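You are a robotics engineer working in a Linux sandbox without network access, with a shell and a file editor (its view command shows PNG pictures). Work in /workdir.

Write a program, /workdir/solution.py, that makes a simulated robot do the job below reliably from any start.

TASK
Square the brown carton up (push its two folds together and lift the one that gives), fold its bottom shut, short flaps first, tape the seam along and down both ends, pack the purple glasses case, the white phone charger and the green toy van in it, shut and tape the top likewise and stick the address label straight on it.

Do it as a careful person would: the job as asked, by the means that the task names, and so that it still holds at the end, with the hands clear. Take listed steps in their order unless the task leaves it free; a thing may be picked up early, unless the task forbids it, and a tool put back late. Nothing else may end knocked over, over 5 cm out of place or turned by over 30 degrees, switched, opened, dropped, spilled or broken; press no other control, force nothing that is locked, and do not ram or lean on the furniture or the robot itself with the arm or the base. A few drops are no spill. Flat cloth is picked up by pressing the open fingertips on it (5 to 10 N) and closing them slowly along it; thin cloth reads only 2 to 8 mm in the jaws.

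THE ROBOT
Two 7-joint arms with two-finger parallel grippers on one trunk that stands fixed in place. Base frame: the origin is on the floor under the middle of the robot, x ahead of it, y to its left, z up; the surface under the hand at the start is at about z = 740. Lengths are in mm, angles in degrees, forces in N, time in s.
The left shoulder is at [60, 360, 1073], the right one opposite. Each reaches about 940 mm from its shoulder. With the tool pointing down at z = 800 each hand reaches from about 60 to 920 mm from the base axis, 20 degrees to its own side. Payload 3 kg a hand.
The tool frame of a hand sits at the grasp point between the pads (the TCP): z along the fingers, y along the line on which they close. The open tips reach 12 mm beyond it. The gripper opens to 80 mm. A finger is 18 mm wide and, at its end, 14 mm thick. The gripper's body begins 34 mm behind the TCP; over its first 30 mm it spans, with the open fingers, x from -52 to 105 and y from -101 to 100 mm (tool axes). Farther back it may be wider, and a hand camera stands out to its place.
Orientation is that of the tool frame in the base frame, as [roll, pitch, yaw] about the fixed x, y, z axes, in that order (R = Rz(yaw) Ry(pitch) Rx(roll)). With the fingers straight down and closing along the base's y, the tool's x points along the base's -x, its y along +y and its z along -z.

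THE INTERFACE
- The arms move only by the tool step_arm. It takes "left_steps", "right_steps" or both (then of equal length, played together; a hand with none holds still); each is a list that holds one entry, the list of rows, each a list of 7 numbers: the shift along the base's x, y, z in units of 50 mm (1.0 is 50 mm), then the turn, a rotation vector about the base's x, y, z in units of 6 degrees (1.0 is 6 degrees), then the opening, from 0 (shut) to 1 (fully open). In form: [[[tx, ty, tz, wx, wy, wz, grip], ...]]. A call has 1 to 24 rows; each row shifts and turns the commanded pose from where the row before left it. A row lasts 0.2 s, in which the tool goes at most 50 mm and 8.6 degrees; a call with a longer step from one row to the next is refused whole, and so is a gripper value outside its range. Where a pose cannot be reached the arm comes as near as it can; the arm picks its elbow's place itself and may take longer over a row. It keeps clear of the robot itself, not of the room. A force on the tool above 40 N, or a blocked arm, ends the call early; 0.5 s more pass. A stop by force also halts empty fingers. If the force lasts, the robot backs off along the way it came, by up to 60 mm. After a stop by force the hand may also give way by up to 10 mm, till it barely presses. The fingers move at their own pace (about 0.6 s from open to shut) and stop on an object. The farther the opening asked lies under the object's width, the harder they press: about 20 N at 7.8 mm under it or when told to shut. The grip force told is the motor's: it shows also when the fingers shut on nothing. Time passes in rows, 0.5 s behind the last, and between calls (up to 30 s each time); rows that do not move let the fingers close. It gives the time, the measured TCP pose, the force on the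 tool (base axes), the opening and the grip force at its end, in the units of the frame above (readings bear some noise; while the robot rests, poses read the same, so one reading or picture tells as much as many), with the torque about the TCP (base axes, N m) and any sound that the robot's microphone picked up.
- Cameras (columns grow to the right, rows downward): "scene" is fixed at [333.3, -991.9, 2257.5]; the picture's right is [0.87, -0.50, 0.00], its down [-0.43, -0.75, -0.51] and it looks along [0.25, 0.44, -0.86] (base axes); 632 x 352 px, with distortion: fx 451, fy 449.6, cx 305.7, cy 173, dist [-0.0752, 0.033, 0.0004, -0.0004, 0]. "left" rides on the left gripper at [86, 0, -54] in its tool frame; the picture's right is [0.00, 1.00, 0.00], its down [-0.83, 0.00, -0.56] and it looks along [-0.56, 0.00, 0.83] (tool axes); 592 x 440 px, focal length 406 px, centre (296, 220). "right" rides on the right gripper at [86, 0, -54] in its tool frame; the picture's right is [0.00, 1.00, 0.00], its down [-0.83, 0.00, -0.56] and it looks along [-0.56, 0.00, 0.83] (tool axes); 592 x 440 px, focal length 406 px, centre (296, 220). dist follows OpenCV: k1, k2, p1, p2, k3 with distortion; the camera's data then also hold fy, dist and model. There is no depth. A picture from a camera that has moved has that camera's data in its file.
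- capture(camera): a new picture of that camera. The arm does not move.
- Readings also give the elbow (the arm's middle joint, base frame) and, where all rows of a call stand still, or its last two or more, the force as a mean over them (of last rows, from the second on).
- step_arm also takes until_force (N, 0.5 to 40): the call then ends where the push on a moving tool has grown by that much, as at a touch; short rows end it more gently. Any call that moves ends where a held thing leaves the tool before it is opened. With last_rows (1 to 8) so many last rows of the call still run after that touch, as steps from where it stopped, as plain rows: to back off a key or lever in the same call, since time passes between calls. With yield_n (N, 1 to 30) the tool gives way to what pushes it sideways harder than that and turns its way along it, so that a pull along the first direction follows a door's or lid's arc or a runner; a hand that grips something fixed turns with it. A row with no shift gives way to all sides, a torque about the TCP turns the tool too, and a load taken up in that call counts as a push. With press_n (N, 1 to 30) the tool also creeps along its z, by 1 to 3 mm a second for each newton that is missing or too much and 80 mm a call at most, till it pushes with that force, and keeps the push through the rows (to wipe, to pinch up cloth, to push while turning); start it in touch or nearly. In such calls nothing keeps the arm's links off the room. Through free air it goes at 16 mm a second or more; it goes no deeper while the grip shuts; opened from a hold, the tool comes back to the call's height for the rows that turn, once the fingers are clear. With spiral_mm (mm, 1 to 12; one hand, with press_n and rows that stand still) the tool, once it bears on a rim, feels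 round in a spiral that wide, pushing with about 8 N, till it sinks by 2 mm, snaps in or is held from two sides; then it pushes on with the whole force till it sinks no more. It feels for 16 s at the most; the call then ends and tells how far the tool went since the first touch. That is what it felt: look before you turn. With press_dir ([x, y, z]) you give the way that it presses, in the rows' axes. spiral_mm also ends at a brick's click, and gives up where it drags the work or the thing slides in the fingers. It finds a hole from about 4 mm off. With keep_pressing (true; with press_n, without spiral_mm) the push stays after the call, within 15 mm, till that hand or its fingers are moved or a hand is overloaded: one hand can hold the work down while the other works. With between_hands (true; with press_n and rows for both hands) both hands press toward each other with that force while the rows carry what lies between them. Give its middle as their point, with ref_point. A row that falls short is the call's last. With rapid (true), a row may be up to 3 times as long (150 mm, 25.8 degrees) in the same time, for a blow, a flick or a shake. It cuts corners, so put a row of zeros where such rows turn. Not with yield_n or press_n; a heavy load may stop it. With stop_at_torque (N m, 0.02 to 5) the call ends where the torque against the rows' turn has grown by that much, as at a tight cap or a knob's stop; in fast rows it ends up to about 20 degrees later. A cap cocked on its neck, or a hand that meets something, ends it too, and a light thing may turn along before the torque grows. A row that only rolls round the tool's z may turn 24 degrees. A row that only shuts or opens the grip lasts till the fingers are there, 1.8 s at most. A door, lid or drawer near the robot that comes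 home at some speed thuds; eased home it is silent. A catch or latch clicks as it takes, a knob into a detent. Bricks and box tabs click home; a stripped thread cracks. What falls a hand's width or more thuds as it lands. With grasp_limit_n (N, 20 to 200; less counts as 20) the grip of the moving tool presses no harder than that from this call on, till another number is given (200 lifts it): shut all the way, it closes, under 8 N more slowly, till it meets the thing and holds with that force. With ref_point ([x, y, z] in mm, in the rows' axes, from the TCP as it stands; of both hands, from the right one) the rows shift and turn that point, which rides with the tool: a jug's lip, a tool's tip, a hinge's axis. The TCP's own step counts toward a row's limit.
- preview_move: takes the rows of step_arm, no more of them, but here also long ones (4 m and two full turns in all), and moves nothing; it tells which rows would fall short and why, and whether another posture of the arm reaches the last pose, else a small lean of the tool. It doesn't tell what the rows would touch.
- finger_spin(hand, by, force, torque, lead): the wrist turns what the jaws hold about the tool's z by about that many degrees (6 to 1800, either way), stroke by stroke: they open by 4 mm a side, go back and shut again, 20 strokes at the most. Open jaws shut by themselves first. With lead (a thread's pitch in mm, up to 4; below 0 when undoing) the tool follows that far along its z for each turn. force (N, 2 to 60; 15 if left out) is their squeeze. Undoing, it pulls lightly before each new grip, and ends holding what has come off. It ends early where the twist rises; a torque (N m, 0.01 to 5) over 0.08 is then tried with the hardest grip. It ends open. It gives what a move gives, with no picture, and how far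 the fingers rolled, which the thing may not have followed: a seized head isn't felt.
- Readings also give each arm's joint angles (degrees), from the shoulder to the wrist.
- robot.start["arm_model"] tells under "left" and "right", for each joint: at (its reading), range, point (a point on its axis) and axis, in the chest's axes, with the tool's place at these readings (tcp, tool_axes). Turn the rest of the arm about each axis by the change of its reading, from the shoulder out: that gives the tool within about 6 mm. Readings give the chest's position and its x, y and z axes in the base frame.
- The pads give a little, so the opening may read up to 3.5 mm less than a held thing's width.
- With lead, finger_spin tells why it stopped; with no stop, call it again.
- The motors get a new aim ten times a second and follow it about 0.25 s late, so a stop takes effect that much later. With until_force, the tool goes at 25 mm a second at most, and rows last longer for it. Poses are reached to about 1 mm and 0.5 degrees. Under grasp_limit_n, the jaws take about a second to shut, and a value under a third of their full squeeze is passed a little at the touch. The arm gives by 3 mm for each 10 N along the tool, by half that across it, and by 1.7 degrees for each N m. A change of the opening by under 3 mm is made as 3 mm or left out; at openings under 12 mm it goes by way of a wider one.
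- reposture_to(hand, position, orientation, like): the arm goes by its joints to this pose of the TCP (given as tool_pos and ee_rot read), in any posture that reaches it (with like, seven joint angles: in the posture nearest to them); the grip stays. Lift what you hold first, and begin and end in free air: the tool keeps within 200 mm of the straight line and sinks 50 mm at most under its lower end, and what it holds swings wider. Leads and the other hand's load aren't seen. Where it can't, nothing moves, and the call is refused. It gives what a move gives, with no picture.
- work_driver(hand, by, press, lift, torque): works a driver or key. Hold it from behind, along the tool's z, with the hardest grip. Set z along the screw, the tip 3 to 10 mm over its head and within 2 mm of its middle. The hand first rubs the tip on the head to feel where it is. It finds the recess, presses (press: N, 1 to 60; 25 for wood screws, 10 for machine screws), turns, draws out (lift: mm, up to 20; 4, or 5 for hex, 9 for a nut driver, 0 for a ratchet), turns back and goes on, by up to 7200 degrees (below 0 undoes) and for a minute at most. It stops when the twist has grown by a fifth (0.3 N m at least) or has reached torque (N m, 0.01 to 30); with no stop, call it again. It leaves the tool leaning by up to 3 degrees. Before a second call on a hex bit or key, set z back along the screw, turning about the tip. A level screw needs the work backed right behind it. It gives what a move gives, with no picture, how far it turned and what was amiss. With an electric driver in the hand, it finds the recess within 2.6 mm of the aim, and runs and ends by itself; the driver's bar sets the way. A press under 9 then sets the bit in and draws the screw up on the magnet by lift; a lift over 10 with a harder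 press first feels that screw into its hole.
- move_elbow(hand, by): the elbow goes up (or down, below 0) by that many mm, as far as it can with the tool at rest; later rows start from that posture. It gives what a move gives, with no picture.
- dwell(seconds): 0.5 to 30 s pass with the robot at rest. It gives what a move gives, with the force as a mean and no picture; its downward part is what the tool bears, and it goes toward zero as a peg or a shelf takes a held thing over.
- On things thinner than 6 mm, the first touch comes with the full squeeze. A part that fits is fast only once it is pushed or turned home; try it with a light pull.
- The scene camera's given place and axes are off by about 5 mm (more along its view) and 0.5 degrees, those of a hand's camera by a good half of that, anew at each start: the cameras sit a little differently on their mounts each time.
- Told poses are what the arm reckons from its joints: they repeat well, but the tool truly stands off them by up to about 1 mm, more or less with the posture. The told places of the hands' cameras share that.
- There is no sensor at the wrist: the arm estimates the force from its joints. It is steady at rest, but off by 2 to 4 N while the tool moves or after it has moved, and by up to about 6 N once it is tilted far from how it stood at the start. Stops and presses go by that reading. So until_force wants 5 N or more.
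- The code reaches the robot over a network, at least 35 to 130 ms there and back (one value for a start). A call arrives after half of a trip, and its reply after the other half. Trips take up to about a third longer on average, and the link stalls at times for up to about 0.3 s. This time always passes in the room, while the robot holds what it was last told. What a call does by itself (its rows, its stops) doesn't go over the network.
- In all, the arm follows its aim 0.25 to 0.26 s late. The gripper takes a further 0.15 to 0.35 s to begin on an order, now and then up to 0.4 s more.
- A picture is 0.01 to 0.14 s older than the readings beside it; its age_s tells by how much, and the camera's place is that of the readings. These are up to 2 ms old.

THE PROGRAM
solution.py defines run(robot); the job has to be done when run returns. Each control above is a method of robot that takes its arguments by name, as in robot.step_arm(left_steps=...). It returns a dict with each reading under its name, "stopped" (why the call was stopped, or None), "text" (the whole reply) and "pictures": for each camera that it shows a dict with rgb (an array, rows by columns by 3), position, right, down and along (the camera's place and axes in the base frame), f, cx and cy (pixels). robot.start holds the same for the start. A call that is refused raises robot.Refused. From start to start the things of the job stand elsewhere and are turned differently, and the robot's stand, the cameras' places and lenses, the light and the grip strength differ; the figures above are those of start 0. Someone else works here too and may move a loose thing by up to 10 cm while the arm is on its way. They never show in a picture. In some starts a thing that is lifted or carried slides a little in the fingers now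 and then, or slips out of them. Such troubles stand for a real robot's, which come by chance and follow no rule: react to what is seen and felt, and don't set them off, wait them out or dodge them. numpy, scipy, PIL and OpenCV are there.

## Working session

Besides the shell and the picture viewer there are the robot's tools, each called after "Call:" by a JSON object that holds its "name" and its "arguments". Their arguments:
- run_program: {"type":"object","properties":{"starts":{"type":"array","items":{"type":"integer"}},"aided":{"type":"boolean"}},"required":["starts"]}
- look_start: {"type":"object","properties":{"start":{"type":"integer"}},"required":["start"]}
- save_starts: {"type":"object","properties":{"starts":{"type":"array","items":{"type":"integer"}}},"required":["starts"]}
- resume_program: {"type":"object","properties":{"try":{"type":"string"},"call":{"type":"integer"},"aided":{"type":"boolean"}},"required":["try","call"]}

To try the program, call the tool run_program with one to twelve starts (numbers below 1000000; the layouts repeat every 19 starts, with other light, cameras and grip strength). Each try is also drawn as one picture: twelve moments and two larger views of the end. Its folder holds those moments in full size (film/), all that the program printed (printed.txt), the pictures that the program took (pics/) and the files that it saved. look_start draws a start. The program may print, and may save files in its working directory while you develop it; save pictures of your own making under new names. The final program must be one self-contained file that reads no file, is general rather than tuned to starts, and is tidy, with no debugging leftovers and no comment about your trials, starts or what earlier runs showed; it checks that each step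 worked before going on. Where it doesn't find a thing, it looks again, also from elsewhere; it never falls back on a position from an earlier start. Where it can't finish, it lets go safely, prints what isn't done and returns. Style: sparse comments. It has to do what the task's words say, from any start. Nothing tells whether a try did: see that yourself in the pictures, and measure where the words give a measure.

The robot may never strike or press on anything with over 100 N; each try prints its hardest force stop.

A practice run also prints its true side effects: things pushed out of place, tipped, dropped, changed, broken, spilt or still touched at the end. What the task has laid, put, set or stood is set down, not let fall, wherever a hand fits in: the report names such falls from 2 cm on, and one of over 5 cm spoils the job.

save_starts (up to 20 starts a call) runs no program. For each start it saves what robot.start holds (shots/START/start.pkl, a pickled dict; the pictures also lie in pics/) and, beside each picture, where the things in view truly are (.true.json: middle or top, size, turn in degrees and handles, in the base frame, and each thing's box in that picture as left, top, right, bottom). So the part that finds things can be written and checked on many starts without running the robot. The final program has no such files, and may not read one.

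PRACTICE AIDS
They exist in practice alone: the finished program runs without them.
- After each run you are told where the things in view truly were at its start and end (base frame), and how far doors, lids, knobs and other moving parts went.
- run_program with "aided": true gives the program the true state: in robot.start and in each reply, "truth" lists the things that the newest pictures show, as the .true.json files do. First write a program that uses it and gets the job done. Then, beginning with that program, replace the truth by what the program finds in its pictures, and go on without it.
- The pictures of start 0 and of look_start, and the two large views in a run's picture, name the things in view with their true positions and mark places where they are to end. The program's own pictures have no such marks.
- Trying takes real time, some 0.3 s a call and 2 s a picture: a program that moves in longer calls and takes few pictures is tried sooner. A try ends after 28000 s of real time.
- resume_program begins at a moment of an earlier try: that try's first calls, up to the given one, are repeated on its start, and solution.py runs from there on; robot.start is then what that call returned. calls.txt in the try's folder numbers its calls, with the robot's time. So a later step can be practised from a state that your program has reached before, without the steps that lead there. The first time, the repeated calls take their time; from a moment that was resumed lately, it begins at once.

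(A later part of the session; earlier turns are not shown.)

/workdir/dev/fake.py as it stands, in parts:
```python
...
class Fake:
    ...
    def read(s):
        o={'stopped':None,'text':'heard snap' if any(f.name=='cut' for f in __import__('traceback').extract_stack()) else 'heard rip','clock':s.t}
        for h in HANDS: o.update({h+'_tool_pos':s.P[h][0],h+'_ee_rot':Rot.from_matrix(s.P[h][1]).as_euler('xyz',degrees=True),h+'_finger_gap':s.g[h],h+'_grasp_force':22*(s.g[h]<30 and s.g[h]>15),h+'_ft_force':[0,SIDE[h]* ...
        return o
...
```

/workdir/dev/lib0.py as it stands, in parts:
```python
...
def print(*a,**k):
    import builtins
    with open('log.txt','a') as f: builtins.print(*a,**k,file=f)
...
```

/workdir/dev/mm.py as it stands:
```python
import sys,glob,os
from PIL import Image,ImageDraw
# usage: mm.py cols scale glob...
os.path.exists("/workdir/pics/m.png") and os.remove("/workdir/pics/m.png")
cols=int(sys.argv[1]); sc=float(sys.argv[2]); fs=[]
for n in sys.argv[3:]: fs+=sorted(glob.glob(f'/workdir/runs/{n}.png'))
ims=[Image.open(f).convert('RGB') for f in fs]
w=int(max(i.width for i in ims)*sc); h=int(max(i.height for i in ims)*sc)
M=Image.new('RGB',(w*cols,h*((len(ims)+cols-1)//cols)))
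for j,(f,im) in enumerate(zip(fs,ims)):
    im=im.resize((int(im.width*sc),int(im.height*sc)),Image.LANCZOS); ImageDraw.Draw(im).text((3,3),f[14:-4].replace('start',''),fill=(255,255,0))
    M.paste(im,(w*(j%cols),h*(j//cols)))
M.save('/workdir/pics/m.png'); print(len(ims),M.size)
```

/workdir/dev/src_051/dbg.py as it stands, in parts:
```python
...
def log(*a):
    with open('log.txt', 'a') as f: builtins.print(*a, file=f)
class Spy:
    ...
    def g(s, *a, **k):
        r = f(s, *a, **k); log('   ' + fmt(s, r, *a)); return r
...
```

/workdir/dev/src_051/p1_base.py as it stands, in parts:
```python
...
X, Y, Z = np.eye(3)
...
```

```bash
cd /workdir; dev/lg 051_start115 tape_bottom | sed 's/|.*@[^ ]* [a-z]*-\?[0-9]*//' | cut -c1-150 | head -100
```

```text
# 051_start115
== tape_bottom
99 t218 look_from:115 L 620,20,1168 F1,1,1 g80.1/0 R 620,-282,1168 F0,0,-1 g80.1/0  
   see carton 0.95 [ 650.1 -132.    -0.1   60.    52.5] true  0.1s
102 t222 tape:561 L 571,-130,1027 F1,1,1 g80.1/0 R 620,-412,1167 F0,0,0 g80.1/0  
103 t224 tape:562 L 571,-131,940 F0,1,12 g79.5/0  
104 t225 tape:563 L 571,-131,940 F-1,0,14 g79.5/0  
105 t226 tape:563 L 571,-131,940 F-1,1,16 g79.2/0  
106 t229 look_from:115 R 789,-656,940 F1,-1,-2 g80.1/0  
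   see tape gun 0.93 [ 862.9 -595.1   32.4] true ([841.0, -620.0, 769.0], 33.0, 0) 0.0s
108 t231 grip_gun:504 R 768,-688,828 F0,0,-1 g50.1/0  
109 t234 take:185 R 764,-690,769 F1,-1,0 g50.1/0  
110 t236 take:186 R 764,-690,768 F1,-1,0 g21.9/40  
111 t237 take:190 R 764,-690,768 F1,-2,-1 g21.9/40  
112 t239 slide_gun:515 R 728,-675,768 F-2,0,2 g21.9/41  
113 t242 release:207 R 738,-669,898 F0,0,-1 g50.1/0  
114 t245 look_from:115 R 770,-648,940 F1,-1,0 g80.1/0  
   see tape gun 0.94 [ 827.9 -581.8   31.9] true ([806.0, -606.0, 769.0], 32.0, 0) 0.0s
116 t247 grip_gun:504 R 785,-642,828 F0,-1,-1 g50.1/0  
117 t250 take:185 R 780,-645,768 F1,0,-1 g50.1/0  
118 t252 take:186 R 779,-645,768 F0,-1,0 g21.9/40  
119 t253 take:190 R 779,-644,768 F-1,0,-1 g21.9/40  
   gun 155 0.252
121 t257 take_gun:530 R 667,-532,951 F1,0,-5 g21.9/40  
122 t263 bring_gun:548 R 828,-238,1083 F0,-1,-4 g21.9/40  
123 t264 bring_gun:548 R 814,-132,1061 F0,0,-4 g21.9/40  
   gun 97 0.243
125 t268 bring_gun:552 R 731,-472,1000 F-1,-2,-4 g21.9/40  
126 t272 put:200 R 788,-636,900 F-2,0,-5 g21.9/40  
127 t274 lower:176 R 778,-642,780 F0,-1,-4 g21.9/40  
128 t276 lower:177 R 777,-643,768 F1,-1,-4 g21.9/40  TOUCH
129 t279 release:207 R 788,-635,897 F1,-1,0 g50.1/0  
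130 t281 look_from:115 R 771,-649,940 F0,-1,0 g80.1/0  
   see tape gun 0.94 [ 827.7 -581.3   31.9] true ([806.0, -605.0, 769.0], 32.0, 0) 0.0s
132 t282 grip_gun:504 R 785,-641,829 F0,-1,-1 g50.1/0  
133 t286 take:185 R 780,-644,769 F1,0,0 g50.1/0  
134 t288 take:186 R 780,-643,769 F0,0,0 g21.9/40  
135 t289 take:190 R 780,-643,769 F1,0,0 g21.9/41  
   gun 147 0.248
137 t293 take_gun:530 R 667,-531,951 F2,-1,-6 g21.9/40  
138 t298 bring_gun:548 R 828,-237,1084 F-1,-1,-4 g21.9/40  
139 t300 bring_gun:548 R 815,-132,1062 F-2,-2,-4 g21.9/40  
   gun 93 0.239
141 t303 bring_gun:552 R 731,-472,1000 F-1,0,-5 g21.9/40  
142 t307 put:200 R 777,-622,908 F0,0,0 g0.0/28  stopped in row 15 (right hand): the held thing left the tool; the commanded pose is now the measured o
FAILED stopped in row 15 (right hand): the held thing left the tool; the commanded pose is now the measured one
146 t310 release:207 R 771,-619,967 F0,-1,0 g24.9/0  
147 t312 let_go:855 R 738,-607,1100 F0,0,-1 g24.9/0  
148 t315 let_go:858 R 536,-490,1176 F1,-1,1 g24.9/0  
149 t317 release:207 L 571,-132,1005 F1,0,-1 g80.1/0  
150 t318 let_go:855 L 571,-132,1097 F0,0,0 g80.1/0  
151 t320 let_go:858 L 536,171,1176 F0,1,0 g80.1/0  
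152 t323 look_from:115 L 620,18,1167 F0,0,0 g80.1/0 R 619,-281,1167 F0,-1,-1 g80.1/0  
   see carton 0.93 [ 650.1 -131.9   -0.3   62.    54.9] true  0.2s
155 t327 tape:561 L 570,-133,1028 F1,2,1 g80.1/0 R 619,-410,1168 F0,0,0 g80.1/0  
156 t329 tape:562 L 570,-133,941 F0,1,11 g79.2/0  
157 t330 tape:563 L 570,-133,940 F-1,1,14 g79.2/0  
158 t331 tape:563 L 571,-133,940 F-2,1,15 g79.2/0  
159 t334 look_from:115 R 769,-648,940 F1,-1,-1 g80.1/0  
   see tape gun 0.91 [ 835.3 -534.6   36.6] true ([816.0, -560.0, 769.0], 37.0, 0) 0.0s
161 t336 look_from:115 R 783,-605,940 F1,-1,0 g80.1/0  
   see tape gun 0.92 [ 835.5 -533.8   36.6] true ([816.0, -560.0, 769.0], 37.0, 0) 0.0s
163 t338 grip_gun:504 R 795,-595,828 F-1,-1,-1 g50.1/0  
164 t340 take:185 R 791,-599,769 F0,0,1 g50.1/0  
165 t343 take:186 R 791,-598,769 F-1,1,2 g21.9/40  
166 t344 take:190 R 791,-598,769 F-2,0,2 g21.9/40  
   gun 152 0.248
168 t347 take_gun:530 R 736,-551,858 F0,-1,-1 g0.0/29  stopped in row 9 (right hand): the held thing left the tool; the commanded pose is now the meas
FAILED stopped in row 9 (right hand): the held thing left the tool; the commanded pose is now the measured one
172 t350 release:207 R 752,-529,908 F0,0,0 g24.9/0  
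173 t352 let_go:855 R 716,-520,1100 F1,0,-2 g24.9/0  
174 t355 let_go:858 R 536,-490,1176 F1,-2,0 g24.9/0  
175 t357 release:207 L 570,-134,1000 F1,1,-1 g80.1/0  
176 t358 let_go:855 L 570,-134,1095 F1,-1,0 g80.1/0  
177 t360 let_go:858 L 536,171,1176 F1,0,0 g80.1/0  
178 t364 look_from:115 L 620,18,1168 F1,0,-1 g80.1/0 R 620,-281,1167 F0,-1,-1 g79.8/0  
   see carton 0.93 [ 650.1 -133.4   -0.3   61.8   59. ] true  0.1s
181 t367 tape:561 L 569,-134,1027 F0,1,2 g80.1/0 R 620,-411,1168 F1,1,0 g79.8/0  
182 t370 tape:562 L 570,-134,941 F1,2,12 g79.2/0  
183 t370 tape:563 L 570,-134,940 F0,1,14 g79.2/0  
184 t371 tape:563 L 570,-134,940 F0,1,16 g79.2/0  
185 t374 look_from:115 R 784,-605,940 F1,-1,0 g79.8/0  
   see tape gun 0.92 [ 779.5 -519.8   23.7] true ([753.0, -540.0, 769.0], 25.0, 0) 0.0s
187 t376 look_from:115 R 712,-577,940 F0,-1,0 g79.8/0  
   see tape gun 0.95 [ 777.7 -519.1   24.4] true ([753.0, -540.0, 769.0], 25.0, 0) 0.0s
189 t378 grip_gun:504 R 726,-571,830 F0,-1,0 g49.8/0  
190 t381 take:185 R 721,-573,768 F0,0,0 g49.8/0  
191 t383 take:186 R 721,-573,768 F0,-1,-1 g21.9/40  
192 t384 take:190 R 721,-573,768 F0,-2,0 g21.9/40  
   gun 151 0.250
194 t388 take_gun:530 R 650,-492,951 F0,-1,-6 g21.9/39  
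195 t393 bring_gun:548 R 822,-203,1075 F-1,-1,-4 g21.9/40  
196 t394 bring_gun:548 R 813,-134,1060 F-1,-1,-4 g21.9/40  
   gun 94 0.243
198 t397 bring_gun:552 R 729,-472,999 F-1,0,-3 g21.9/40  
199 t401 put:200 R 786,-636,899 F0,0,-5 g21.9/40  
200 t403 lower:176 R 776,-642,779 F1,-1,-3 g21.9/40  
201 t404 lower:177 R 777,-642,769 F0,-2,-3 g21.9/40  TOUCH
202 t408 release:207 R 786,-635,898 F1,-1,0 g50.1/0  
203 t410 look_from:115 R 712,-578,941 F0,0,-1 g80.1/0  
```

```bash
cd /workdir; cat > dev/slips.py <<'E'
"""slips.py RUNGLOB : carries (hand, seconds, X if it left the tool)"""
import sys,glob,re
for d in sorted(glob.glob(f'/workdir/runs/{sys.argv[1]}*')):
    L=open(d+'/log.txt').read().split('\n'); t0={}; out=[]; g=[]
    for l in L:
        m=re.match(r'(\d+) t(\d+) (\w+):\d+ ([LR]) (\S+) F\S+ g([\d.]+)/(\d+)',l)
        if l.startswith('   gun'): g.append(l.split()[1])
        if not m: continue
        t,f,h=int(m[2]),m[3],m[4]
        if f=='take' and int(m[7])>10 and h not in t0: t0[h]=t
        if 'left the tool' in l: out.append(f'{h}{t-t0.pop(h,t)}X({f},z{m[5].split(",")[2]})')
        elif f=='release' and h in t0: out.append(f'{h}{t-t0.pop(h)}')
    print(d[14:17],d[-3:],' '.join(out),'| gun',' '.join(g))
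E
python3 dev/slips.py 047;python3 dev/slips.py 048; python3 dev/slips.py 051
```

```text
047 114  | gun 
047 117  | gun 
047 121  | gun 
047 127  | gun 
047 128  | gun 
047 131  | gun 
048 115 L3 L10 L11 R7X(tape,z976) R65 L21 L15 L16 R59 | gun 80 82 81 78 76
048 116 L9 L11 R22 R23 R38 R23 R23 R40 R22 R24 R40 R21 R21 R38 | gun 47 48 49 50 49 50 52 53 52 52 57 58 48 48 50 50 57 58 48 49 53 54 54 53
048 118 L10 R61 | gun 69 70
048 119 L11 L10 R21 R22 R39 R24 R22 R39 R21 R23 R39 R22 R23 R39 | gun 96 96 102 102 102 101 97 97 102 102 104 104 103 103 104 104 101 101 97 97 101 101 107 107
048 120 L10 R24 R23 R40 R24 R23 R40 R23 R23 R41 R24 R22 R42 | gun 200 200 200 200 200 200 200 200 89 200 200 200 200 200 200 200 88 200 200 200 89 200 200 200
048 122 L9 L1X(take,z823) L10 L14 R63 L19 L15 L34 L18 R66 | gun 72 72 70 70
048 124 L3 L14 | gun 
048 125 L9 L8 L10 R62 L20 L15 L32 L34 L34 L33 | gun 83 82
048 126 L10 L10 R65 L15 L15 L21 R65 | gun 91 89 90 84
048 130 L10 R24 R21 R37 R38 R21 R21 R40 R21 R21 R38 | gun 116 115 115 114 108 110 110 110 108 108 108 108 110 111 105 105 106 106 104 104
048 136 L10 L11 R62 L21 L11 L14 L33 L33 L33 L33 | gun 96 95
048 147 L10 R61 | gun 74 74
051 115 L10 L12 R6 R27 R19X(put,z908) R4X(take_gun,z858) R25 R16X(bring_gun,z1087) | gun 155 97 147 93 152 151 94 149 94
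051 116 L10 | gun 
051 118 L10 R6 R68 R6 L23 L13 L23 L21 R7 R65 R5 | gun 89 91 89 90
051 119 L10 L10 R69 L26 L22 L25 R67 | gun 85 85 85 86
051 120 L11 R69 L21 L21 L10 L26 R69 | gun 95 95 89 90
051 123 L9 R67 L28 L25 L21 R67 | gun 93 95 96 96
051 124 L10 L14 R11X(bring_gun,z1070) | gun 98
051 125 L9 L9 L9 R68 L21 L21 L19 R66 | gun 90 90 93 93
051 129 L9 L14 R65 L26 L20 L21 R65 | gun 83 83 85 85
051 130 L10 R67 L29 L3 L28 L10 L20 R65 | gun 94 94 97 96
051 136 L9 L10 R65 L21 L27 L10 L23 R65 | gun 100 100 98 98
051 147 L10 R6 R68 R5 L21 L27 L20 R6 R68 R5 | gun 87 87 93 92
```

```bash
cd /workdir; dev/lg 051_start116 clear_table | sed 's/|.*@[^ ]* [a-z]*-\?[0-9]*//' | cut -c1-150 | head -42; python3 dev/mm.py 4 .5 '051_start115/v120r' '051_start115/v124r' '051_start124/v113s' '051_start124/v132r' '051_start116/v02[0-9]l' '051_start116/v03[0-4]l'
```

```text
# 051_start116
== clear_table
4 t7 look_from:115 L 751,230,878 F0,2,1 g80.0/0  
   see glasses case 0.93 [773.2 155.2  82.5] true ([773.0, 156.0, 758.0], -98.0, 0) 0.0s
6 t9 pick:222 L 763,205,824 F-1,0,0 g75.0/0  
7 t12 take:185 L 769,190,790 F-1,0,2 g75.0/0  TOUCH
8 t14 release:207 L 764,209,839 F1,1,2 g75.0/0  
9 t15 look_from:115 L 756,229,878 F-1,-1,1 g80.0/0  
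   see glasses case 0.93 [775.3 153.9  82.1] true ([775.0, 155.0, 758.0], -99.0, 0) 0.0s
11 t17 pick:222 L 765,202,824 F1,1,1 g75.0/0  
12 t20 take:185 L 771,188,790 F0,-1,2 g75.0/0  TOUCH
13 t22 release:207 L 766,208,839 F0,0,1 g75.0/0  
14 t23 look_from:115 L 758,229,879 F0,0,1 g80.0/0  
   see glasses case 0.94 [777.  152.6  81.3] true ([777.0, 154.0, 758.0], -99.0, 0) 0.0s
16 t25 pick:222 L 766,210,828 F1,1,1 g75.0/0  
17 t28 take:185 L 768,201,790 F1,0,3 g75.1/0  TOUCH
18 t30 release:207 L 765,213,841 F0,1,1 g75.0/0  
19 t31 look_from:115 L 765,208,889 F1,0,0 g80.0/0  
   see glasses case 0.95 [778.2 150.8  81.4] true ([778.0, 152.0, 758.0], -99.0, 0) 0.0s
21 t32 pick:222 L 765,207,828 F0,0,1 g75.0/0  
22 t35 take:185 L 768,199,790 F0,0,3 g75.0/0  TOUCH
23 t37 release:207 L 764,210,841 F0,1,0 g75.0/0  
FAILED the glasses case could not be picked up
27 t39 release:207 R 536,-430,1237 F-2,3,-2 g80.0/0 |  
28 t40 let_go:855 R 536,-430,1236 F-2,3,-2 g80.0/0 |  
29 t41 let_go:858 R 536,-491,1176 F-2,1,-1 g80.0/0  
30 t44 release:207 L 763,223,901 F0,0,2 g80.0/0 |  
31 t45 let_go:855 L 763,223,1101 F-1,0,0 g80.0/0 |  
32 t48 let_go:858 L 536,171,1176 F2,0,2 g80.0/0 |  
33 t52 look_from:115 L 767,205,890 F0,0,1 g80.0/0  
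   see glasses case 0.94 [779.7 149.3  81.5] true ([780.0, 151.0, 758.0], -99.0, 0) 0.0s
35 t53 pick:222 L 768,205,828 F1,0,1 g75.0/0  
36 t56 take:185 L 771,196,790 F0,0,2 g75.0/0  TOUCH
37 t58 release:207 L 767,207,841 F0,0,0 g75.0/0  
38 t59 look_from:115 L 767,205,888 F0,0,2 g80.0/0  
   see glasses case 0.94 [782.1 148.5  82. ] true ([782.0, 150.0, 758.0], -98.0, 0) 0.0s
40 t61 pick:222 L 769,205,827 F-1,0,1 g75.0/0  
41 t63 take:185 L 772,196,790 F0,1,4 g75.0/0  TOUCH
42 t65 release:207 L 768,208,840 F0,-1,0 g75.0/0  
43 t67 look_from:115 L 769,204,889 F0,0,1 g80.0/0  
   see glasses case 0.93 [783.8 147.6  82.3] true ([784.0, 149.0, 758.0], -98.0, 0) 0.0s
45 t68 pick:222 L 770,205,826 F-1,0,1 g75.0/0  
7 (1264, 440)
```

View /workdir/pics/m.png

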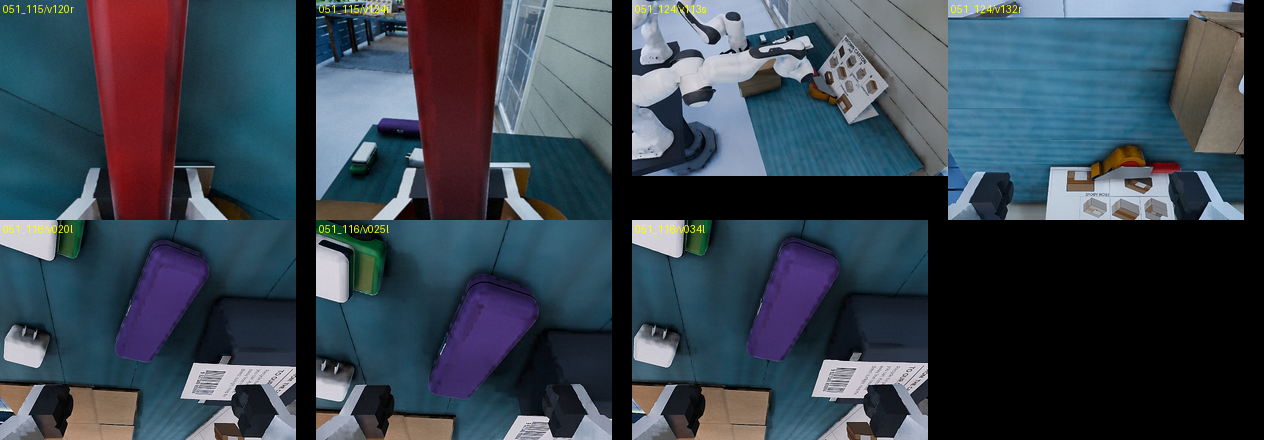

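```bash
cd /workdir; python3 dev/tp.py 051 | grep -v -e ^115 -e ^124; python3 dev/ev.py 051 | grep -v -e start115 | cut -c1-220 | head -70; python3 dev/tails.py 051
```

```text
118 b G33 3,-5 6,-5r 4,2rr 4,2 4,2 4,2r | 1,1r 1,1r 2,0rr -1,-4r -5,-4r -3,-5r -1,-5rS 2,-4 2,-5
118 t G33 2,-4 6,-6r 3,1rr 4,4 4,4 3,4r | 1,1rr 3,0r 2,1rr -1,-4 -8,-4r -3,-5r -5,-5S 3,-4 1,-3
119 b G22 -7,-3 -3,-4[1.6]r -8,-1r -8,5r -8,5 -6,5r | -6,2r -6,3r -7,2rr -10,-2 -12,-2[0.9]rr -11,-6[1.6] -11,-4[2.2]S -7,-4[2.2] -7,-4[0.6]
119 t G22 -7,-2 -3,-4[1.9]r -6,0r -5,6r -5,6 -5,5r | -7,2rr -6,2r -6,3rr -10,-1 -11,-2[0.9]rr -9,-4[1.6] -11,-4[2.2]S -7,-4[2.2] -8,-3[1.2]
120 b G24 6,-4 8,-5[1.4]r 5,4rr 5,4 5,5 6,6r | 6,2r 4,2r 6,1rr 2,-4 0,-5[0.6]r 2,-5[0.8]r 0,-3[1.0]S 4,-5[1.0] 4,-3
120 t G24 4,-4 10,-6[1.4]r 6,0rr 6,4 6,4 5,3r | 4,1r 5,0r 6,0rr 1,-4 -2,-4[0.8]rr 0,-4[1.2] -1,-3[1.6]S 5,-5[1.2] 4,-6
123 b G27 0,0 6,-1[0.8]r 0,6rr 0,7 0,7 1,7r | 1,6rr 1,6r 3,6rr -2,0r -7,1[0.5]r -2,-1[0.8]r -7,2[0.8]S 0,0[0.8] 0,0[0.8]
123 t G27 0,0 6,0[0.8]rr 1,4rr 1,9 1,9 1,8r | 1,5rr 2,5r 0,6rr -5,0r -6,1[0.5]r -4,0[1.1]r -7,0[1.3]S 1,0[1.3] 0,-1[1.3]
125 b G43 4,-4 8,-5r 2,-4r 3,2r 3,4 3,4r | 2,3r 3,3r 2,3rr 2,-4 -4,-3r -3,-5 -2,-5rS 3,-4 2,-6
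125 t G43 2,-5 7,-5r 2,-3r 2,3r 3,1 2,3r | 1,2rr 1,2r 3,2rr 0,-4 -6,-4r -2,-6rr -3,-7S 2,-4 1,-6
129 b G29 0,-7 6,-7r 1,-5rr 4,2 4,2 3,5r | 1,-2rr 2,-2r 2,-2rr -3,-4 -6,-6r -3,-6r -2,-6rS 1,-6 0,-6
129 t G29 1,-6 6,-6r 0,-6rr 1,1 1,1 2,1r | 2,0rr 1,1r 1,1rr -6,-4r -5,-4r -4,-6 -4,-6rS 1,-6 0,-5
130 b G24 -1,-2 2,-5[1.9]rr -1,4rr -1,4 -1,2 1,2r | -2,4rr -2,2r -3,1rr -3,-3 -5,-3[0.6]rr -4,-6[1.0] -4,-6[1.2]S -1,-5[1.2] 0,-6
130 t G23 -3,-4 3,-7[1.8]rr -2,7rr -2,3 -2,3 -1,3r | 0,1rr -2,1r -2,-2rr -5,-4 -6,-4[1.0]rr -4,-5[1.6] -9,-6[2.1]S -2,-5[2.1] -3,-4
136 b G42 1,-4 5,-7r 1,2rr 1,3 1,3 2,3r | 0,2r 0,2r 1,2rr 0,-3 -8,-4r -5,-6r -5,-5S 1,-6 -1,-6
136 t G42 0,-6 5,-6r 0,-3r 0,3r 0,3 2,3r | 1,2rr 1,2r 1,2rr -1,-6 -7,-3r -5,-5r -5,-6rS 0,-4 -1,-4
147 b G35 2,-2 5,-2r 2,0rr 2,9 2,8 3,6r | 1,3rr 1,4r 2,5rr -3,-2r -7,-1r -3,-2r -3,-2rS 2,-2 2,-1
147 t G35 0,-1 6,-2rSr 1,5rr 1,5 1,5 3,6r | 1,2rr 2,3r 2,3rr -3,-2r -6,-1r -2,-3r -2,-3S 1,-1 0,-2
051_start116 7:TOUCH@take:185 12:TOUCH@take:185 17:TOUCH@take:185 22:TOUCH@take:185 36:TOUCH@take:185 41:TOUCH@take:185 46:TOUCH@take:185 51:TOUCH@take:185 65:TOUCH@take:185 70:TOUCH@take:185 75:TOUCH@take:185 80:TOUCH@t
051_start118 87:gun(860,-627,10)->(815,-611,10,0) 129:gun(815,-612,10)->(859,-629,10,0) 161:case(645,13,10)->(754,306,-45,0) 176:TOUCH@push_aside:702 197:charger(663,118,-102)->(798,296,5,0) 290:gun(859,-629,10)->(814,-6
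051_start119 130:gun(749,-596,10)->(754,-596,10,0) 186:charger(586,60,-84)->(605,163,0,0) 210:van(751,-32,0)->(828,320,0,0) 342:label(875,55,-90)->(637,-170,-90,0)
051_start120 152:case(706,-63,-179)->(680,200,180,0) 167:TOUCH@push_aside:702 213:van(788,75,22)->(783,110,1,0) 346:label(875,-45,-90)->(636,-247,-90,0)
051_start123 152:case(675,5,2)->(785,261,-45,0) 168:TOUCH@push_aside:702 203:666,-127,742 bf-2 the left wrist leant on something, up to 5 N 341:label(875,55,-90)->(641,-172,-90,0)
051_start124 112:"thud stopped in row 22 (right hand): the held thing left the tool; the commanded pose is now the measured one" 112:FAILED stopped in row 22 (right hand): the held thing left the tool; the commanded pose
051_start125 189:case(647,77,-8)->(650,353,0,0) 204:TOUCH@push_aside:702 212:charger(619,171,-45)->(611,238,-45,0) 235:van(703,211,-92)->(740,233,-90,0) 366:label(885,96,-96)->(633,-173,-91,0)
051_start129 163:case(675,-45,2)->(665,263,-180,0) 166:TOUCH@take:185 168:case(665,263,-180)->(617,276,-179,0) 186:TOUCH@push_aside:702 194:charger(695,33,5)->(800,241,0,0) 348:label(875,5,-90)->(645,-198,-89,0)
051_start130 129:gun(762,-644,-1)->(766,-644,-1,0) 161:case(657,-10,-11)->(800,264,-45,0) 191:charger(638,228,46)->(587,165,48,0) 211:658,-130,742 bf-2 the left wrist leant on something, up to 7 N 230:van(722,131,5)->(70
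051_start136 165:case(772,22,69)->(695,305,-1,0) 180:TOUCH@push_aside:702 189:charger(627,19,-128)->(627,163,-135,0) 226:van(809,180,50)->(784,215,91,0) 357:label(875,55,-90)->(642,-171,-89,0)
051_start147 94:gun(884,-493,5)->(851,-485,5,0) 135:gun(850,-485,5)->(883,-491,5,0) 167:case(726,109,-27)->(693,381,0,0) 296:"rip, snap, rip" 362:label(952,202,-100)->(643,-170,-91,0)
```

View /workdir/pics/m.png

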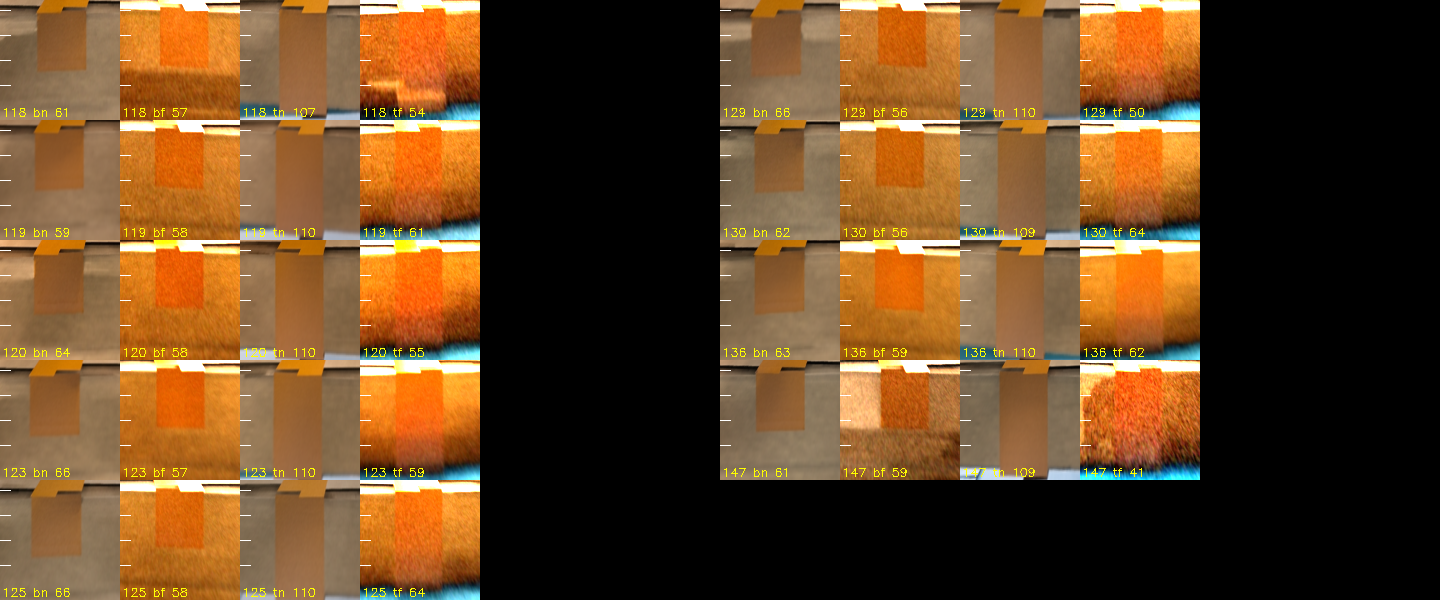

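```bash
cd /workdir; dev/lg 051_start123 pack_case,pack_charger,pack_van | grep -v -e "look_from" | cut -c1-175; dev/lg 051_start130 pack_charger | grep -v -e "look_from" | cut -c1-175 | tail -22
```

```text
# 051_start123
== pack_case
   see glasses case 0.93 [785.7 261.5 135.2] true ([785.0, 261.0, 758.0], -45.0, 0) 0.0s
154 t331 pick:222 L 775,274,825 F-1,0,0 g74.8/0 |btf-45 ftf-44 @652,-129,843 tf0 
155 t334 take:185 L 791,257,770 F-2,0,0 g74.8/0 |btf-45 ftf-44 @652,-129,843 tf0 
156 t336 take:186 L 791,258,770 F-2,0,0 g54.0/27 |btf-45 ftf-44 @652,-129,843 tf0 
157 t338 take:190 L 777,273,821 F-1,-1,-2 g54.0/27 |btf-45 ftf-44 @652,-129,843 tf0 
158 t339 set_in:686 L 776,274,986 F-2,0,-2 g54.0/27 |btf-45 ftf-44 @652,-129,843 tf0 
   see carton 0.95 [ 656.6 -127.     1.   -52.4  -46.1    0.3   -0.9] true |btf-45 ftf-44 @652,-129,843 tf0 0.1s
161 t346 set_in:688 L 684,41,986 F1,1,-2 g54.0/27 |btf-45 ftf-44 @652,-129,843 tf0 
162 t350 set_in:688 L 657,-131,986 F-1,0,-3 g54.0/27 |btf-45 ftf-44 @652,-129,742 bf0 
163 t359 set_in:692 L 634,-132,790 F-2,-1,-1 g54.0/27 |btf-45 ftf-44 @652,-129,742 bf0 
164 t360 lower:176 L 634,-132,790 F-1,-1,-1 g54.0/27 |btf-45 ftf-44 @652,-129,742 bf0 
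165 t362 lower:177 L 635,-132,779 F-1,-1,0 g54.0/27 |btf-45 ftf-44 @652,-129,742 bf0 TOUCH
166 t364 release:207 L 639,-123,798 F-2,-2,0 g75.1/0 |btf-45 ftf-44 @652,-129,742 bf0 
167 t366 push_aside:701 L 672,-134,815 F-2,-2,-2 g0.0/21 |btf-45 ftf-44 @654,-128,742 bf0 
168 t368 push_aside:702 L 672,-134,794 F-2,1,0 g0.0/21 |btf-45 ftf-44 @655,-128,742 bf-1 TOUCH
169 t373 push_aside:703 L 656,-133,788 F-1,-1,-2 g59.9/0 |btf-45 ftf-44 @655,-128,742 bf-1 
170 t375 look_in:710 L 657,-133,835 F-2,-1,-1 g79.9/0 |btf-45 ftf-44 @655,-128,742 bf-1 
171 t377 look_in:712 L 656,86,1015 F-2,0,-3 g79.9/0 |btf-45 ftf-44 @655,-128,843 tf-1 
   see carton 0.96 [ 658.7 -127.5    0.3  -49.   -44.7   -1.2   -0.2] true |btf-45 ftf-44 @655,-128,843 tf-1 0.1s
   look_in True [ 601.2 -118.2   92.9] x-57 true [602.0, -124.0, 774.0]
176 t384 push_aside:701 L 674,-134,815 F-2,-2,-2 g0.0/18 |btf-45 ftf-44 @656,-128,742 bf-1 
177 t386 push_aside:702 L 675,-134,775 F-1,-3,-1 g0.0/18 |btf-45 ftf-44 @658,-128,742 bf-1 
178 t392 push_aside:703 L 658,-134,787 F-1,-1,-1 g59.9/0 |btf-45 ftf-44 @658,-128,742 bf-1 
179 t393 look_in:710 L 659,-134,834 F-1,0,-1 g79.9/0 |btf-45 ftf-44 @658,-128,742 bf-1 
180 t396 look_in:712 L 659,86,1014 F-2,-1,-1 g79.9/0 |btf-45 ftf-44 @658,-128,843 tf-1 
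   see carton 0.95 [ 662.1 -126.4   -0.6  -47.5  -44.7   -1.5    0.1] true |btf-45 ftf-44 @658,-128,843 tf-1 0.1s
   look_in True [ 562.3 -113.4   96.1] x-100 true [568.0, -124.0, 774.0]
== done pack_case call 184 real 07:34:06 site [ 648. -130.    0.] edge 531
== pack_charger
   see charger 0.94 [605.5 201.4  32.6] true ([598.0, 195.0, 754.0], 123.0, 0) 0.0s
188 t410 pick:222 L 586,190,820 F0,0,0 g68.0/0 |btf-45 ftf-44 @658,-128,746 bl-89 
189 t413 take:185 L 606,203,764 F-2,0,0 g68.0/0 |btf-45 ftf-44 @658,-128,746 bl-89 
190 t415 take:186 L 606,203,764 F-2,0,0 g45.9/27 |btf-45 ftf-44 @658,-128,746 bl-89 
191 t416 take:190 L 588,191,814 F-1,1,-1 g45.9/27 |btf-45 ftf-44 @658,-128,746 bl-89 
192 t418 set_in:686 L 589,191,984 F0,0,0 g45.9/27 |btf-45 ftf-44 @658,-128,843 tf-1 
   see carton 0.96 [ 661.5 -127.    -0.2  -48.4  -44.2   -1.3    0.2] true |btf-45 ftf-44 @658,-128,843 tf-1 0.1s
195 t425 set_in:688 L 648,-68,983 F-1,-1,-2 g45.9/27 |btf-45 ftf-44 @658,-128,746 bl-89 
196 t427 set_in:688 L 664,-133,984 F-1,0,-3 g45.9/28 |btf-45 ftf-44 @658,-128,742 bf-1 
197 t436 set_in:692 L 682,-133,777 F-2,-1,-1 g45.9/28 |btf-44 ftf-44 @666,-127,742 bf-2 
198 t437 lower:176 L 682,-133,777 F-2,-1,-1 g45.9/27 |btf-44 ftf-44 @666,-127,742 bf-2 
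199 t438 lower:177 L 682,-133,774 F-2,-1,0 g45.9/27 |btf-44 ftf-44 @666,-127,742 bf-2 TOUCH
200 t440 release:207 L 681,-124,795 F-1,-2,-2 g68.0/0 |btf-44 ftf-44 @666,-127,742 bf-2 
201 t443 push_aside:701 L 642,-134,815 F-1,-1,-2 g0.0/20 |btf-44 ftf-44 @666,-127,742 bf-2 
202 t445 push_aside:702 L 641,-134,776 F-1,-2,-1 g0.0/20 |btf-44 ftf-44 @666,-127,742 bf-2 
203 t450 push_aside:703 L 662,-134,788 F-1,-1,-3 g59.9/0 |btf-44 ftf-44 @666,-127,742 bf-2 the left wrist leant on something, up to 5 N
204 t451 look_in:710 L 661,-134,835 F-1,-1,-1 g79.9/0 |btf-44 ftf-44 @666,-127,742 bf-2 
205 t453 look_in:712 L 661,86,1014 F0,-1,-1 g79.9/0 |btf-44 ftf-44 @666,-127,843 tf-2 
   see carton 0.93 [ 668.7 -127.    -0.7  -45.6  -44.5   -2.4   -1.8] true |btf-44 ftf-44 @666,-127,843 tf-2 0.1s
   look_in True [ 743.7 -130.2   91.1] x75 true [742.0, -122.0, 761.0]
== done pack_charger call 209 real 07:36:33 site [ 648. -130.    0.] edge 531
== pack_van
   see toy van 0.93 [699.  144.  260.4] true ([699.0, 145.0, 759.0], -99.0, 0) 0.0s
212 t461 pick:222 L 703,167,827 F0,0,-1 g59.9/0 |btf-44 ftf-44 @666,-127,746 bl-90 
213 t464 take:185 L 699,144,772 F-2,-1,-2 g59.9/0 |btf-44 @666,-127,742 bf-2 
214 t466 take:186 L 699,143,772 F-2,-1,-1 g35.1/27 |btf-44 @666,-127,742 bf-2 
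215 t468 take:190 L 703,164,823 F-2,-2,-3 g35.1/27 |btf-44 ftf-44 @666,-127,746 bl-90 
216 t469 set_in:686 L 702,165,984 F-1,-1,-2 g35.1/27 |btf-44 ftf-44 @666,-127,843 tf-2 
   see carton 0.94 [ 668.6 -126.7   -0.6  -49.2  -44.5   -2.6   -1.6] true |btf-44 ftf-44 @666,-127,843 tf-2 0.1s
219 t473 set_in:688 L 668,-134,985 F-2,-1,-2 g35.1/27 |btf-44 ftf-44 @666,-127,742 bf-2 
220 t483 set_in:692 L 668,-135,786 F0,-1,-2 g35.1/27 |btf-44 ftf-44 @666,-127,742 bf-2 
221 t483 lower:176 L 668,-135,786 F0,-1,-2 g35.1/27 |btf-44 ftf-44 @666,-127,742 bf-2 
222 t485 lower:177 L 669,-135,776 F-1,-1,-1 g35.1/27 |btf-44 ftf-44 @666,-127,742 bf-2 TOUCH
223 t487 release:207 L 668,-126,796 F0,-1,-2 g50.0/0 |btf-44 ftf-44 @666,-127,742 bf-2 
224 t488 look_in:710 L 668,-134,834 F-2,-2,-2 g79.9/0 |btf-44 ftf-44 @666,-127,742 bf-2 
225 t491 look_in:712 L 668,86,1015 F-1,-2,-1 g79.9/0 |btf-44 ftf-44 @666,-127,843 tf-2 
   see carton 0.92 [ 668.6 -126.7   -0.7  -49.4  -44.6   -2.7   -1.5] true |btf-44 ftf-44 @666,-127,843 tf-2 0.1s
   look_in True [ 670.4 -131.9  269.6] x2 true [669.0, -133.0, 763.0]
== done pack_van call 229 real 07:38:00 site [ 648. -130.    0.] edge 531
   see charger 0.93 [593.2 158.8 138.3] true ([587.0, 165.0, 754.0], 48.0, 0) 0.1s
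   see charger 0.95 [591.7 160.3 138. ] true ([587.0, 165.0, 754.0], 48.0, 0) 0.0s
196 t421 pick:222 L 576,176,818 F0,-3,0 g67.8/0 |btf-44 ftf-44 @653,-131,746 bl-89 
197 t424 take:185 L 594,161,764 F1,0,0 g67.8/0 |btf-44 ftf-44 @652,-131,742 bf-1 
198 t426 take:186 L 594,161,764 F1,0,0 g46.0/23 |btf-44 ftf-44 @652,-131,742 bf-1 
199 t428 take:190 L 578,175,814 F0,-2,-1 g46.0/23 |btf-44 ftf-44 @652,-131,742 bf-1 
200 t430 set_in:686 L 579,174,983 F-1,2,-2 g46.0/23 |btf-44 ftf-44 @652,-131,843 tf-1 
   see carton 0.96 [ 654.6 -127.1    0.1  -51.4  -46.1   -3.2    0.2] true |btf-44 ftf-44 @652,-131,843 tf-1 0.1s
203 t437 set_in:688 L 626,-11,983 F-1,3,0 g46.0/23 |btf-44 ftf-44 @653,-131,746 bl-89 
204 t441 set_in:688 L 658,-133,984 F1,3,0 g46.0/23 |btf-44 ftf-44 @652,-131,742 bf-1 
205 t450 set_in:692 L 676,-133,777 F-1,2,1 g46.0/23 |btf-44 ftf-44 @660,-130,742 bf-1 
206 t451 lower:176 L 676,-133,777 F0,2,1 g46.0/24 |btf-44 ftf-44 @660,-130,742 bf-1 
207 t452 lower:177 L 676,-133,771 F1,1,3 g46.0/23 |btf-44 ftf-44 @660,-130,742 bf-1 TOUCH
208 t454 release:207 L 676,-124,792 F1,0,-1 g68.0/0 |btf-44 ftf-44 @660,-130,742 bf-1 
209 t456 push_aside:701 L 634,-134,815 F2,1,1 g0.0/18 |btf-44 ftf-44 @660,-130,742 bf-1 
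210 t458 push_aside:702 L 635,-134,776 F1,1,4 g0.0/18 |btf-44 ftf-44 @660,-130,742 bf-1 
211 t463 push_aside:703 L 655,-134,788 F-1,1,-2 g60.0/0 |btf-44 ftf-44 @658,-130,742 bf-2 the left wrist leant on something, up to 7 N
212 t464 look_in:710 L 654,-134,835 F1,1,-1 g80.0/0 |btf-44 ftf-44 @658,-130,742 bf-2 
213 t466 look_in:712 L 654,86,1014 F1,1,0 g80.0/0 |btf-44 ftf-44 @658,-130,843 tf-2 
   see carton 0.93 [ 661.2 -126.1   -0.4  -49.8  -45.8   -3.5   -0.6] true |btf-44 ftf-44 @658,-130,843 tf-2 0.1s
   look_in True [ 737.5 -129.1   91.2] x76 true [736.0, -125.0, 761.0]
== done pack_charger call 217 real 07:37:33 site [ 648. -130.    0.] edge 532
```

```bash
cd /workdir; cat > dev/bias.py <<'E'
import sys,glob,re,numpy as np,collections
B=collections.defaultdict(lambda:collections.defaultdict(list))
for d in sorted(sum((glob.glob(f'/workdir/runs/{g}*') for g in sys.argv[1:]),[])):
    for l in open(d+'/log.txt'):
        if l.startswith('== ') and 'done' not in l: st=l.split()[1]; st='pack' if st.startswith('pack') else st
        m=re.match(r'   see carton (\S+) \[(.*?)\] true .*@(-?\d+),(-?\d+),\d+ (\w\w)(-?\d+)',l)
        if m and float(m[1])>.7 and st not in('survey','erect','fold_bottom_short_flaps','clear_table'):
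            q=[float(x) for x in m[2].split()]; B[st][d[-3:]].append((q[0]-int(m[3]),q[1]-int(m[4]),(q[2]-int(m[6])+45)%90-45))
for st,r in B.items():
    M=np.array([np.median(v,0) for v in r.values()]); print(st,len(M),'mean',M.mean(0).round(1),'sd',M.std(0).round(1),'x',M[:,0].round(0).astype(int).tolist())
E
python3 dev/bias.py 048 051; grep -h -o "the [a-z]* [a-z]* leant.*" runs/04[78]*/log.txt runs/051*/log.txt | sort | uniq -c; grep -h leant runs/04[78]*/log.txt runs/051*/log.txt | cut -c1-70
```

```text
fold_bottom_long_flaps 14 mean [ 1.   0.2 -0.4] sd [1.  1.4 0.4] x [0, 2, 1, 2, 2, 1, 1, 0, 0, 0, 1, 1, -1, 3]
tape_bottom 14 mean [ 1.4  0.2 -0.5] sd [0.9 1.4 0.4] x [0, 2, 1, 2, 2, 2, 2, 0, 1, 0, 1, 2, 1, 3]
turn_over 12 mean [ 1.4  0.2 -0.5] sd [1.1 1.5 0.4] x [2, 1, 2, -1, 0, 2, 2, 2, 1, 4, 0, 1]
spread_top 12 mean [1.1 0.1 0.7] sd [1.1 1.2 0.5] x [0, 2, 1, 1, 0, 1, 2, 1, 0, 4, 1, 0]
pack 12 mean [2.7 1.4 0.9] sd [1.6 1.9 0.5] x [2, 4, 3, 0, 2, 4, 2, 2, 4, 7, 3, 2]
fold_top_short_flaps 12 mean [ 1.2 -0.1  0.5] sd [1.2 1.6 0.3] x [2, 2, 0, 2, 2, 2, 1, 2, 4, -1, 0, 0]
fold_top_long_flaps 12 mean [ 1.4 -0.3  0.2] sd [1.2 1.5 0.6] x [1, 2, 0, 0, 2, 2, 2, 3, 3, 1, 0, 1]
tape_top 12 mean [1.4 0.  0.2] sd [1.  1.1 0.5] x [0, 1, 1, 0, 3, 2, 2, 3, 3, 0, 0, 2]
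stick_label 11 mean [ 2.2  0.9 -0.1] sd [1.3 1.4 0.4] x [3, -1, 2, 2, 2, 3, 3, 5, 2, 2, 1]
      1 the left forearm leant on something, up to 4 N stopped in row 4 (left hand): the force on the tool changed by as much as was asked; the commanded pose
      1 the left forearm leant on something, up to 5 N stopped in row 4 (left hand): the force on the tool changed by as much as was asked; the commanded pose
      1 the left forearm leant on something, up to 7 N
      1 the left wrist leant on something, up to 10 N
      1 the left wrist leant on something, up to 19 N
      1 the left wrist leant on something, up to 23 N
      1 the left wrist leant on something, up to 5 N
      1 the left wrist leant on something, up to 7 N
200 t417 lower:101 L 659,-139,777 F-1,0,2 g35 |btf-44 ftf-45 @640,-132
204 t428 pack:595 L 641,-138,784 F1,0,2 g60 |btf-44 ftf-45 @660,-132,7
204 t436 pack:595 L 643,-138,784 F0,-1,-2 g60 |btf-44 ftf-44 @660,-130
198 t415 pack:595 L 626,-132,785 F-0,-1,-1 g60 |btf-44 ftf-44 @642,-13
205 t435 lower:101 L 663,-202,780 F0,2,-2 g35 |btf-45 ftf-44 @642,-201
209 t446 pack:595 L 645,-202,784 F1,1,-1 g60 |btf-45 ftf-44 @661,-201,
203 t450 push_aside:703 L 662,-134,788 F-1,-1,-3 g59.9/0 q31,58,8,76,2
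211 t463 push_aside:703 L 655,-134,788 F-1,1,-2 g60.0/0 q32,57,8,78,22
```

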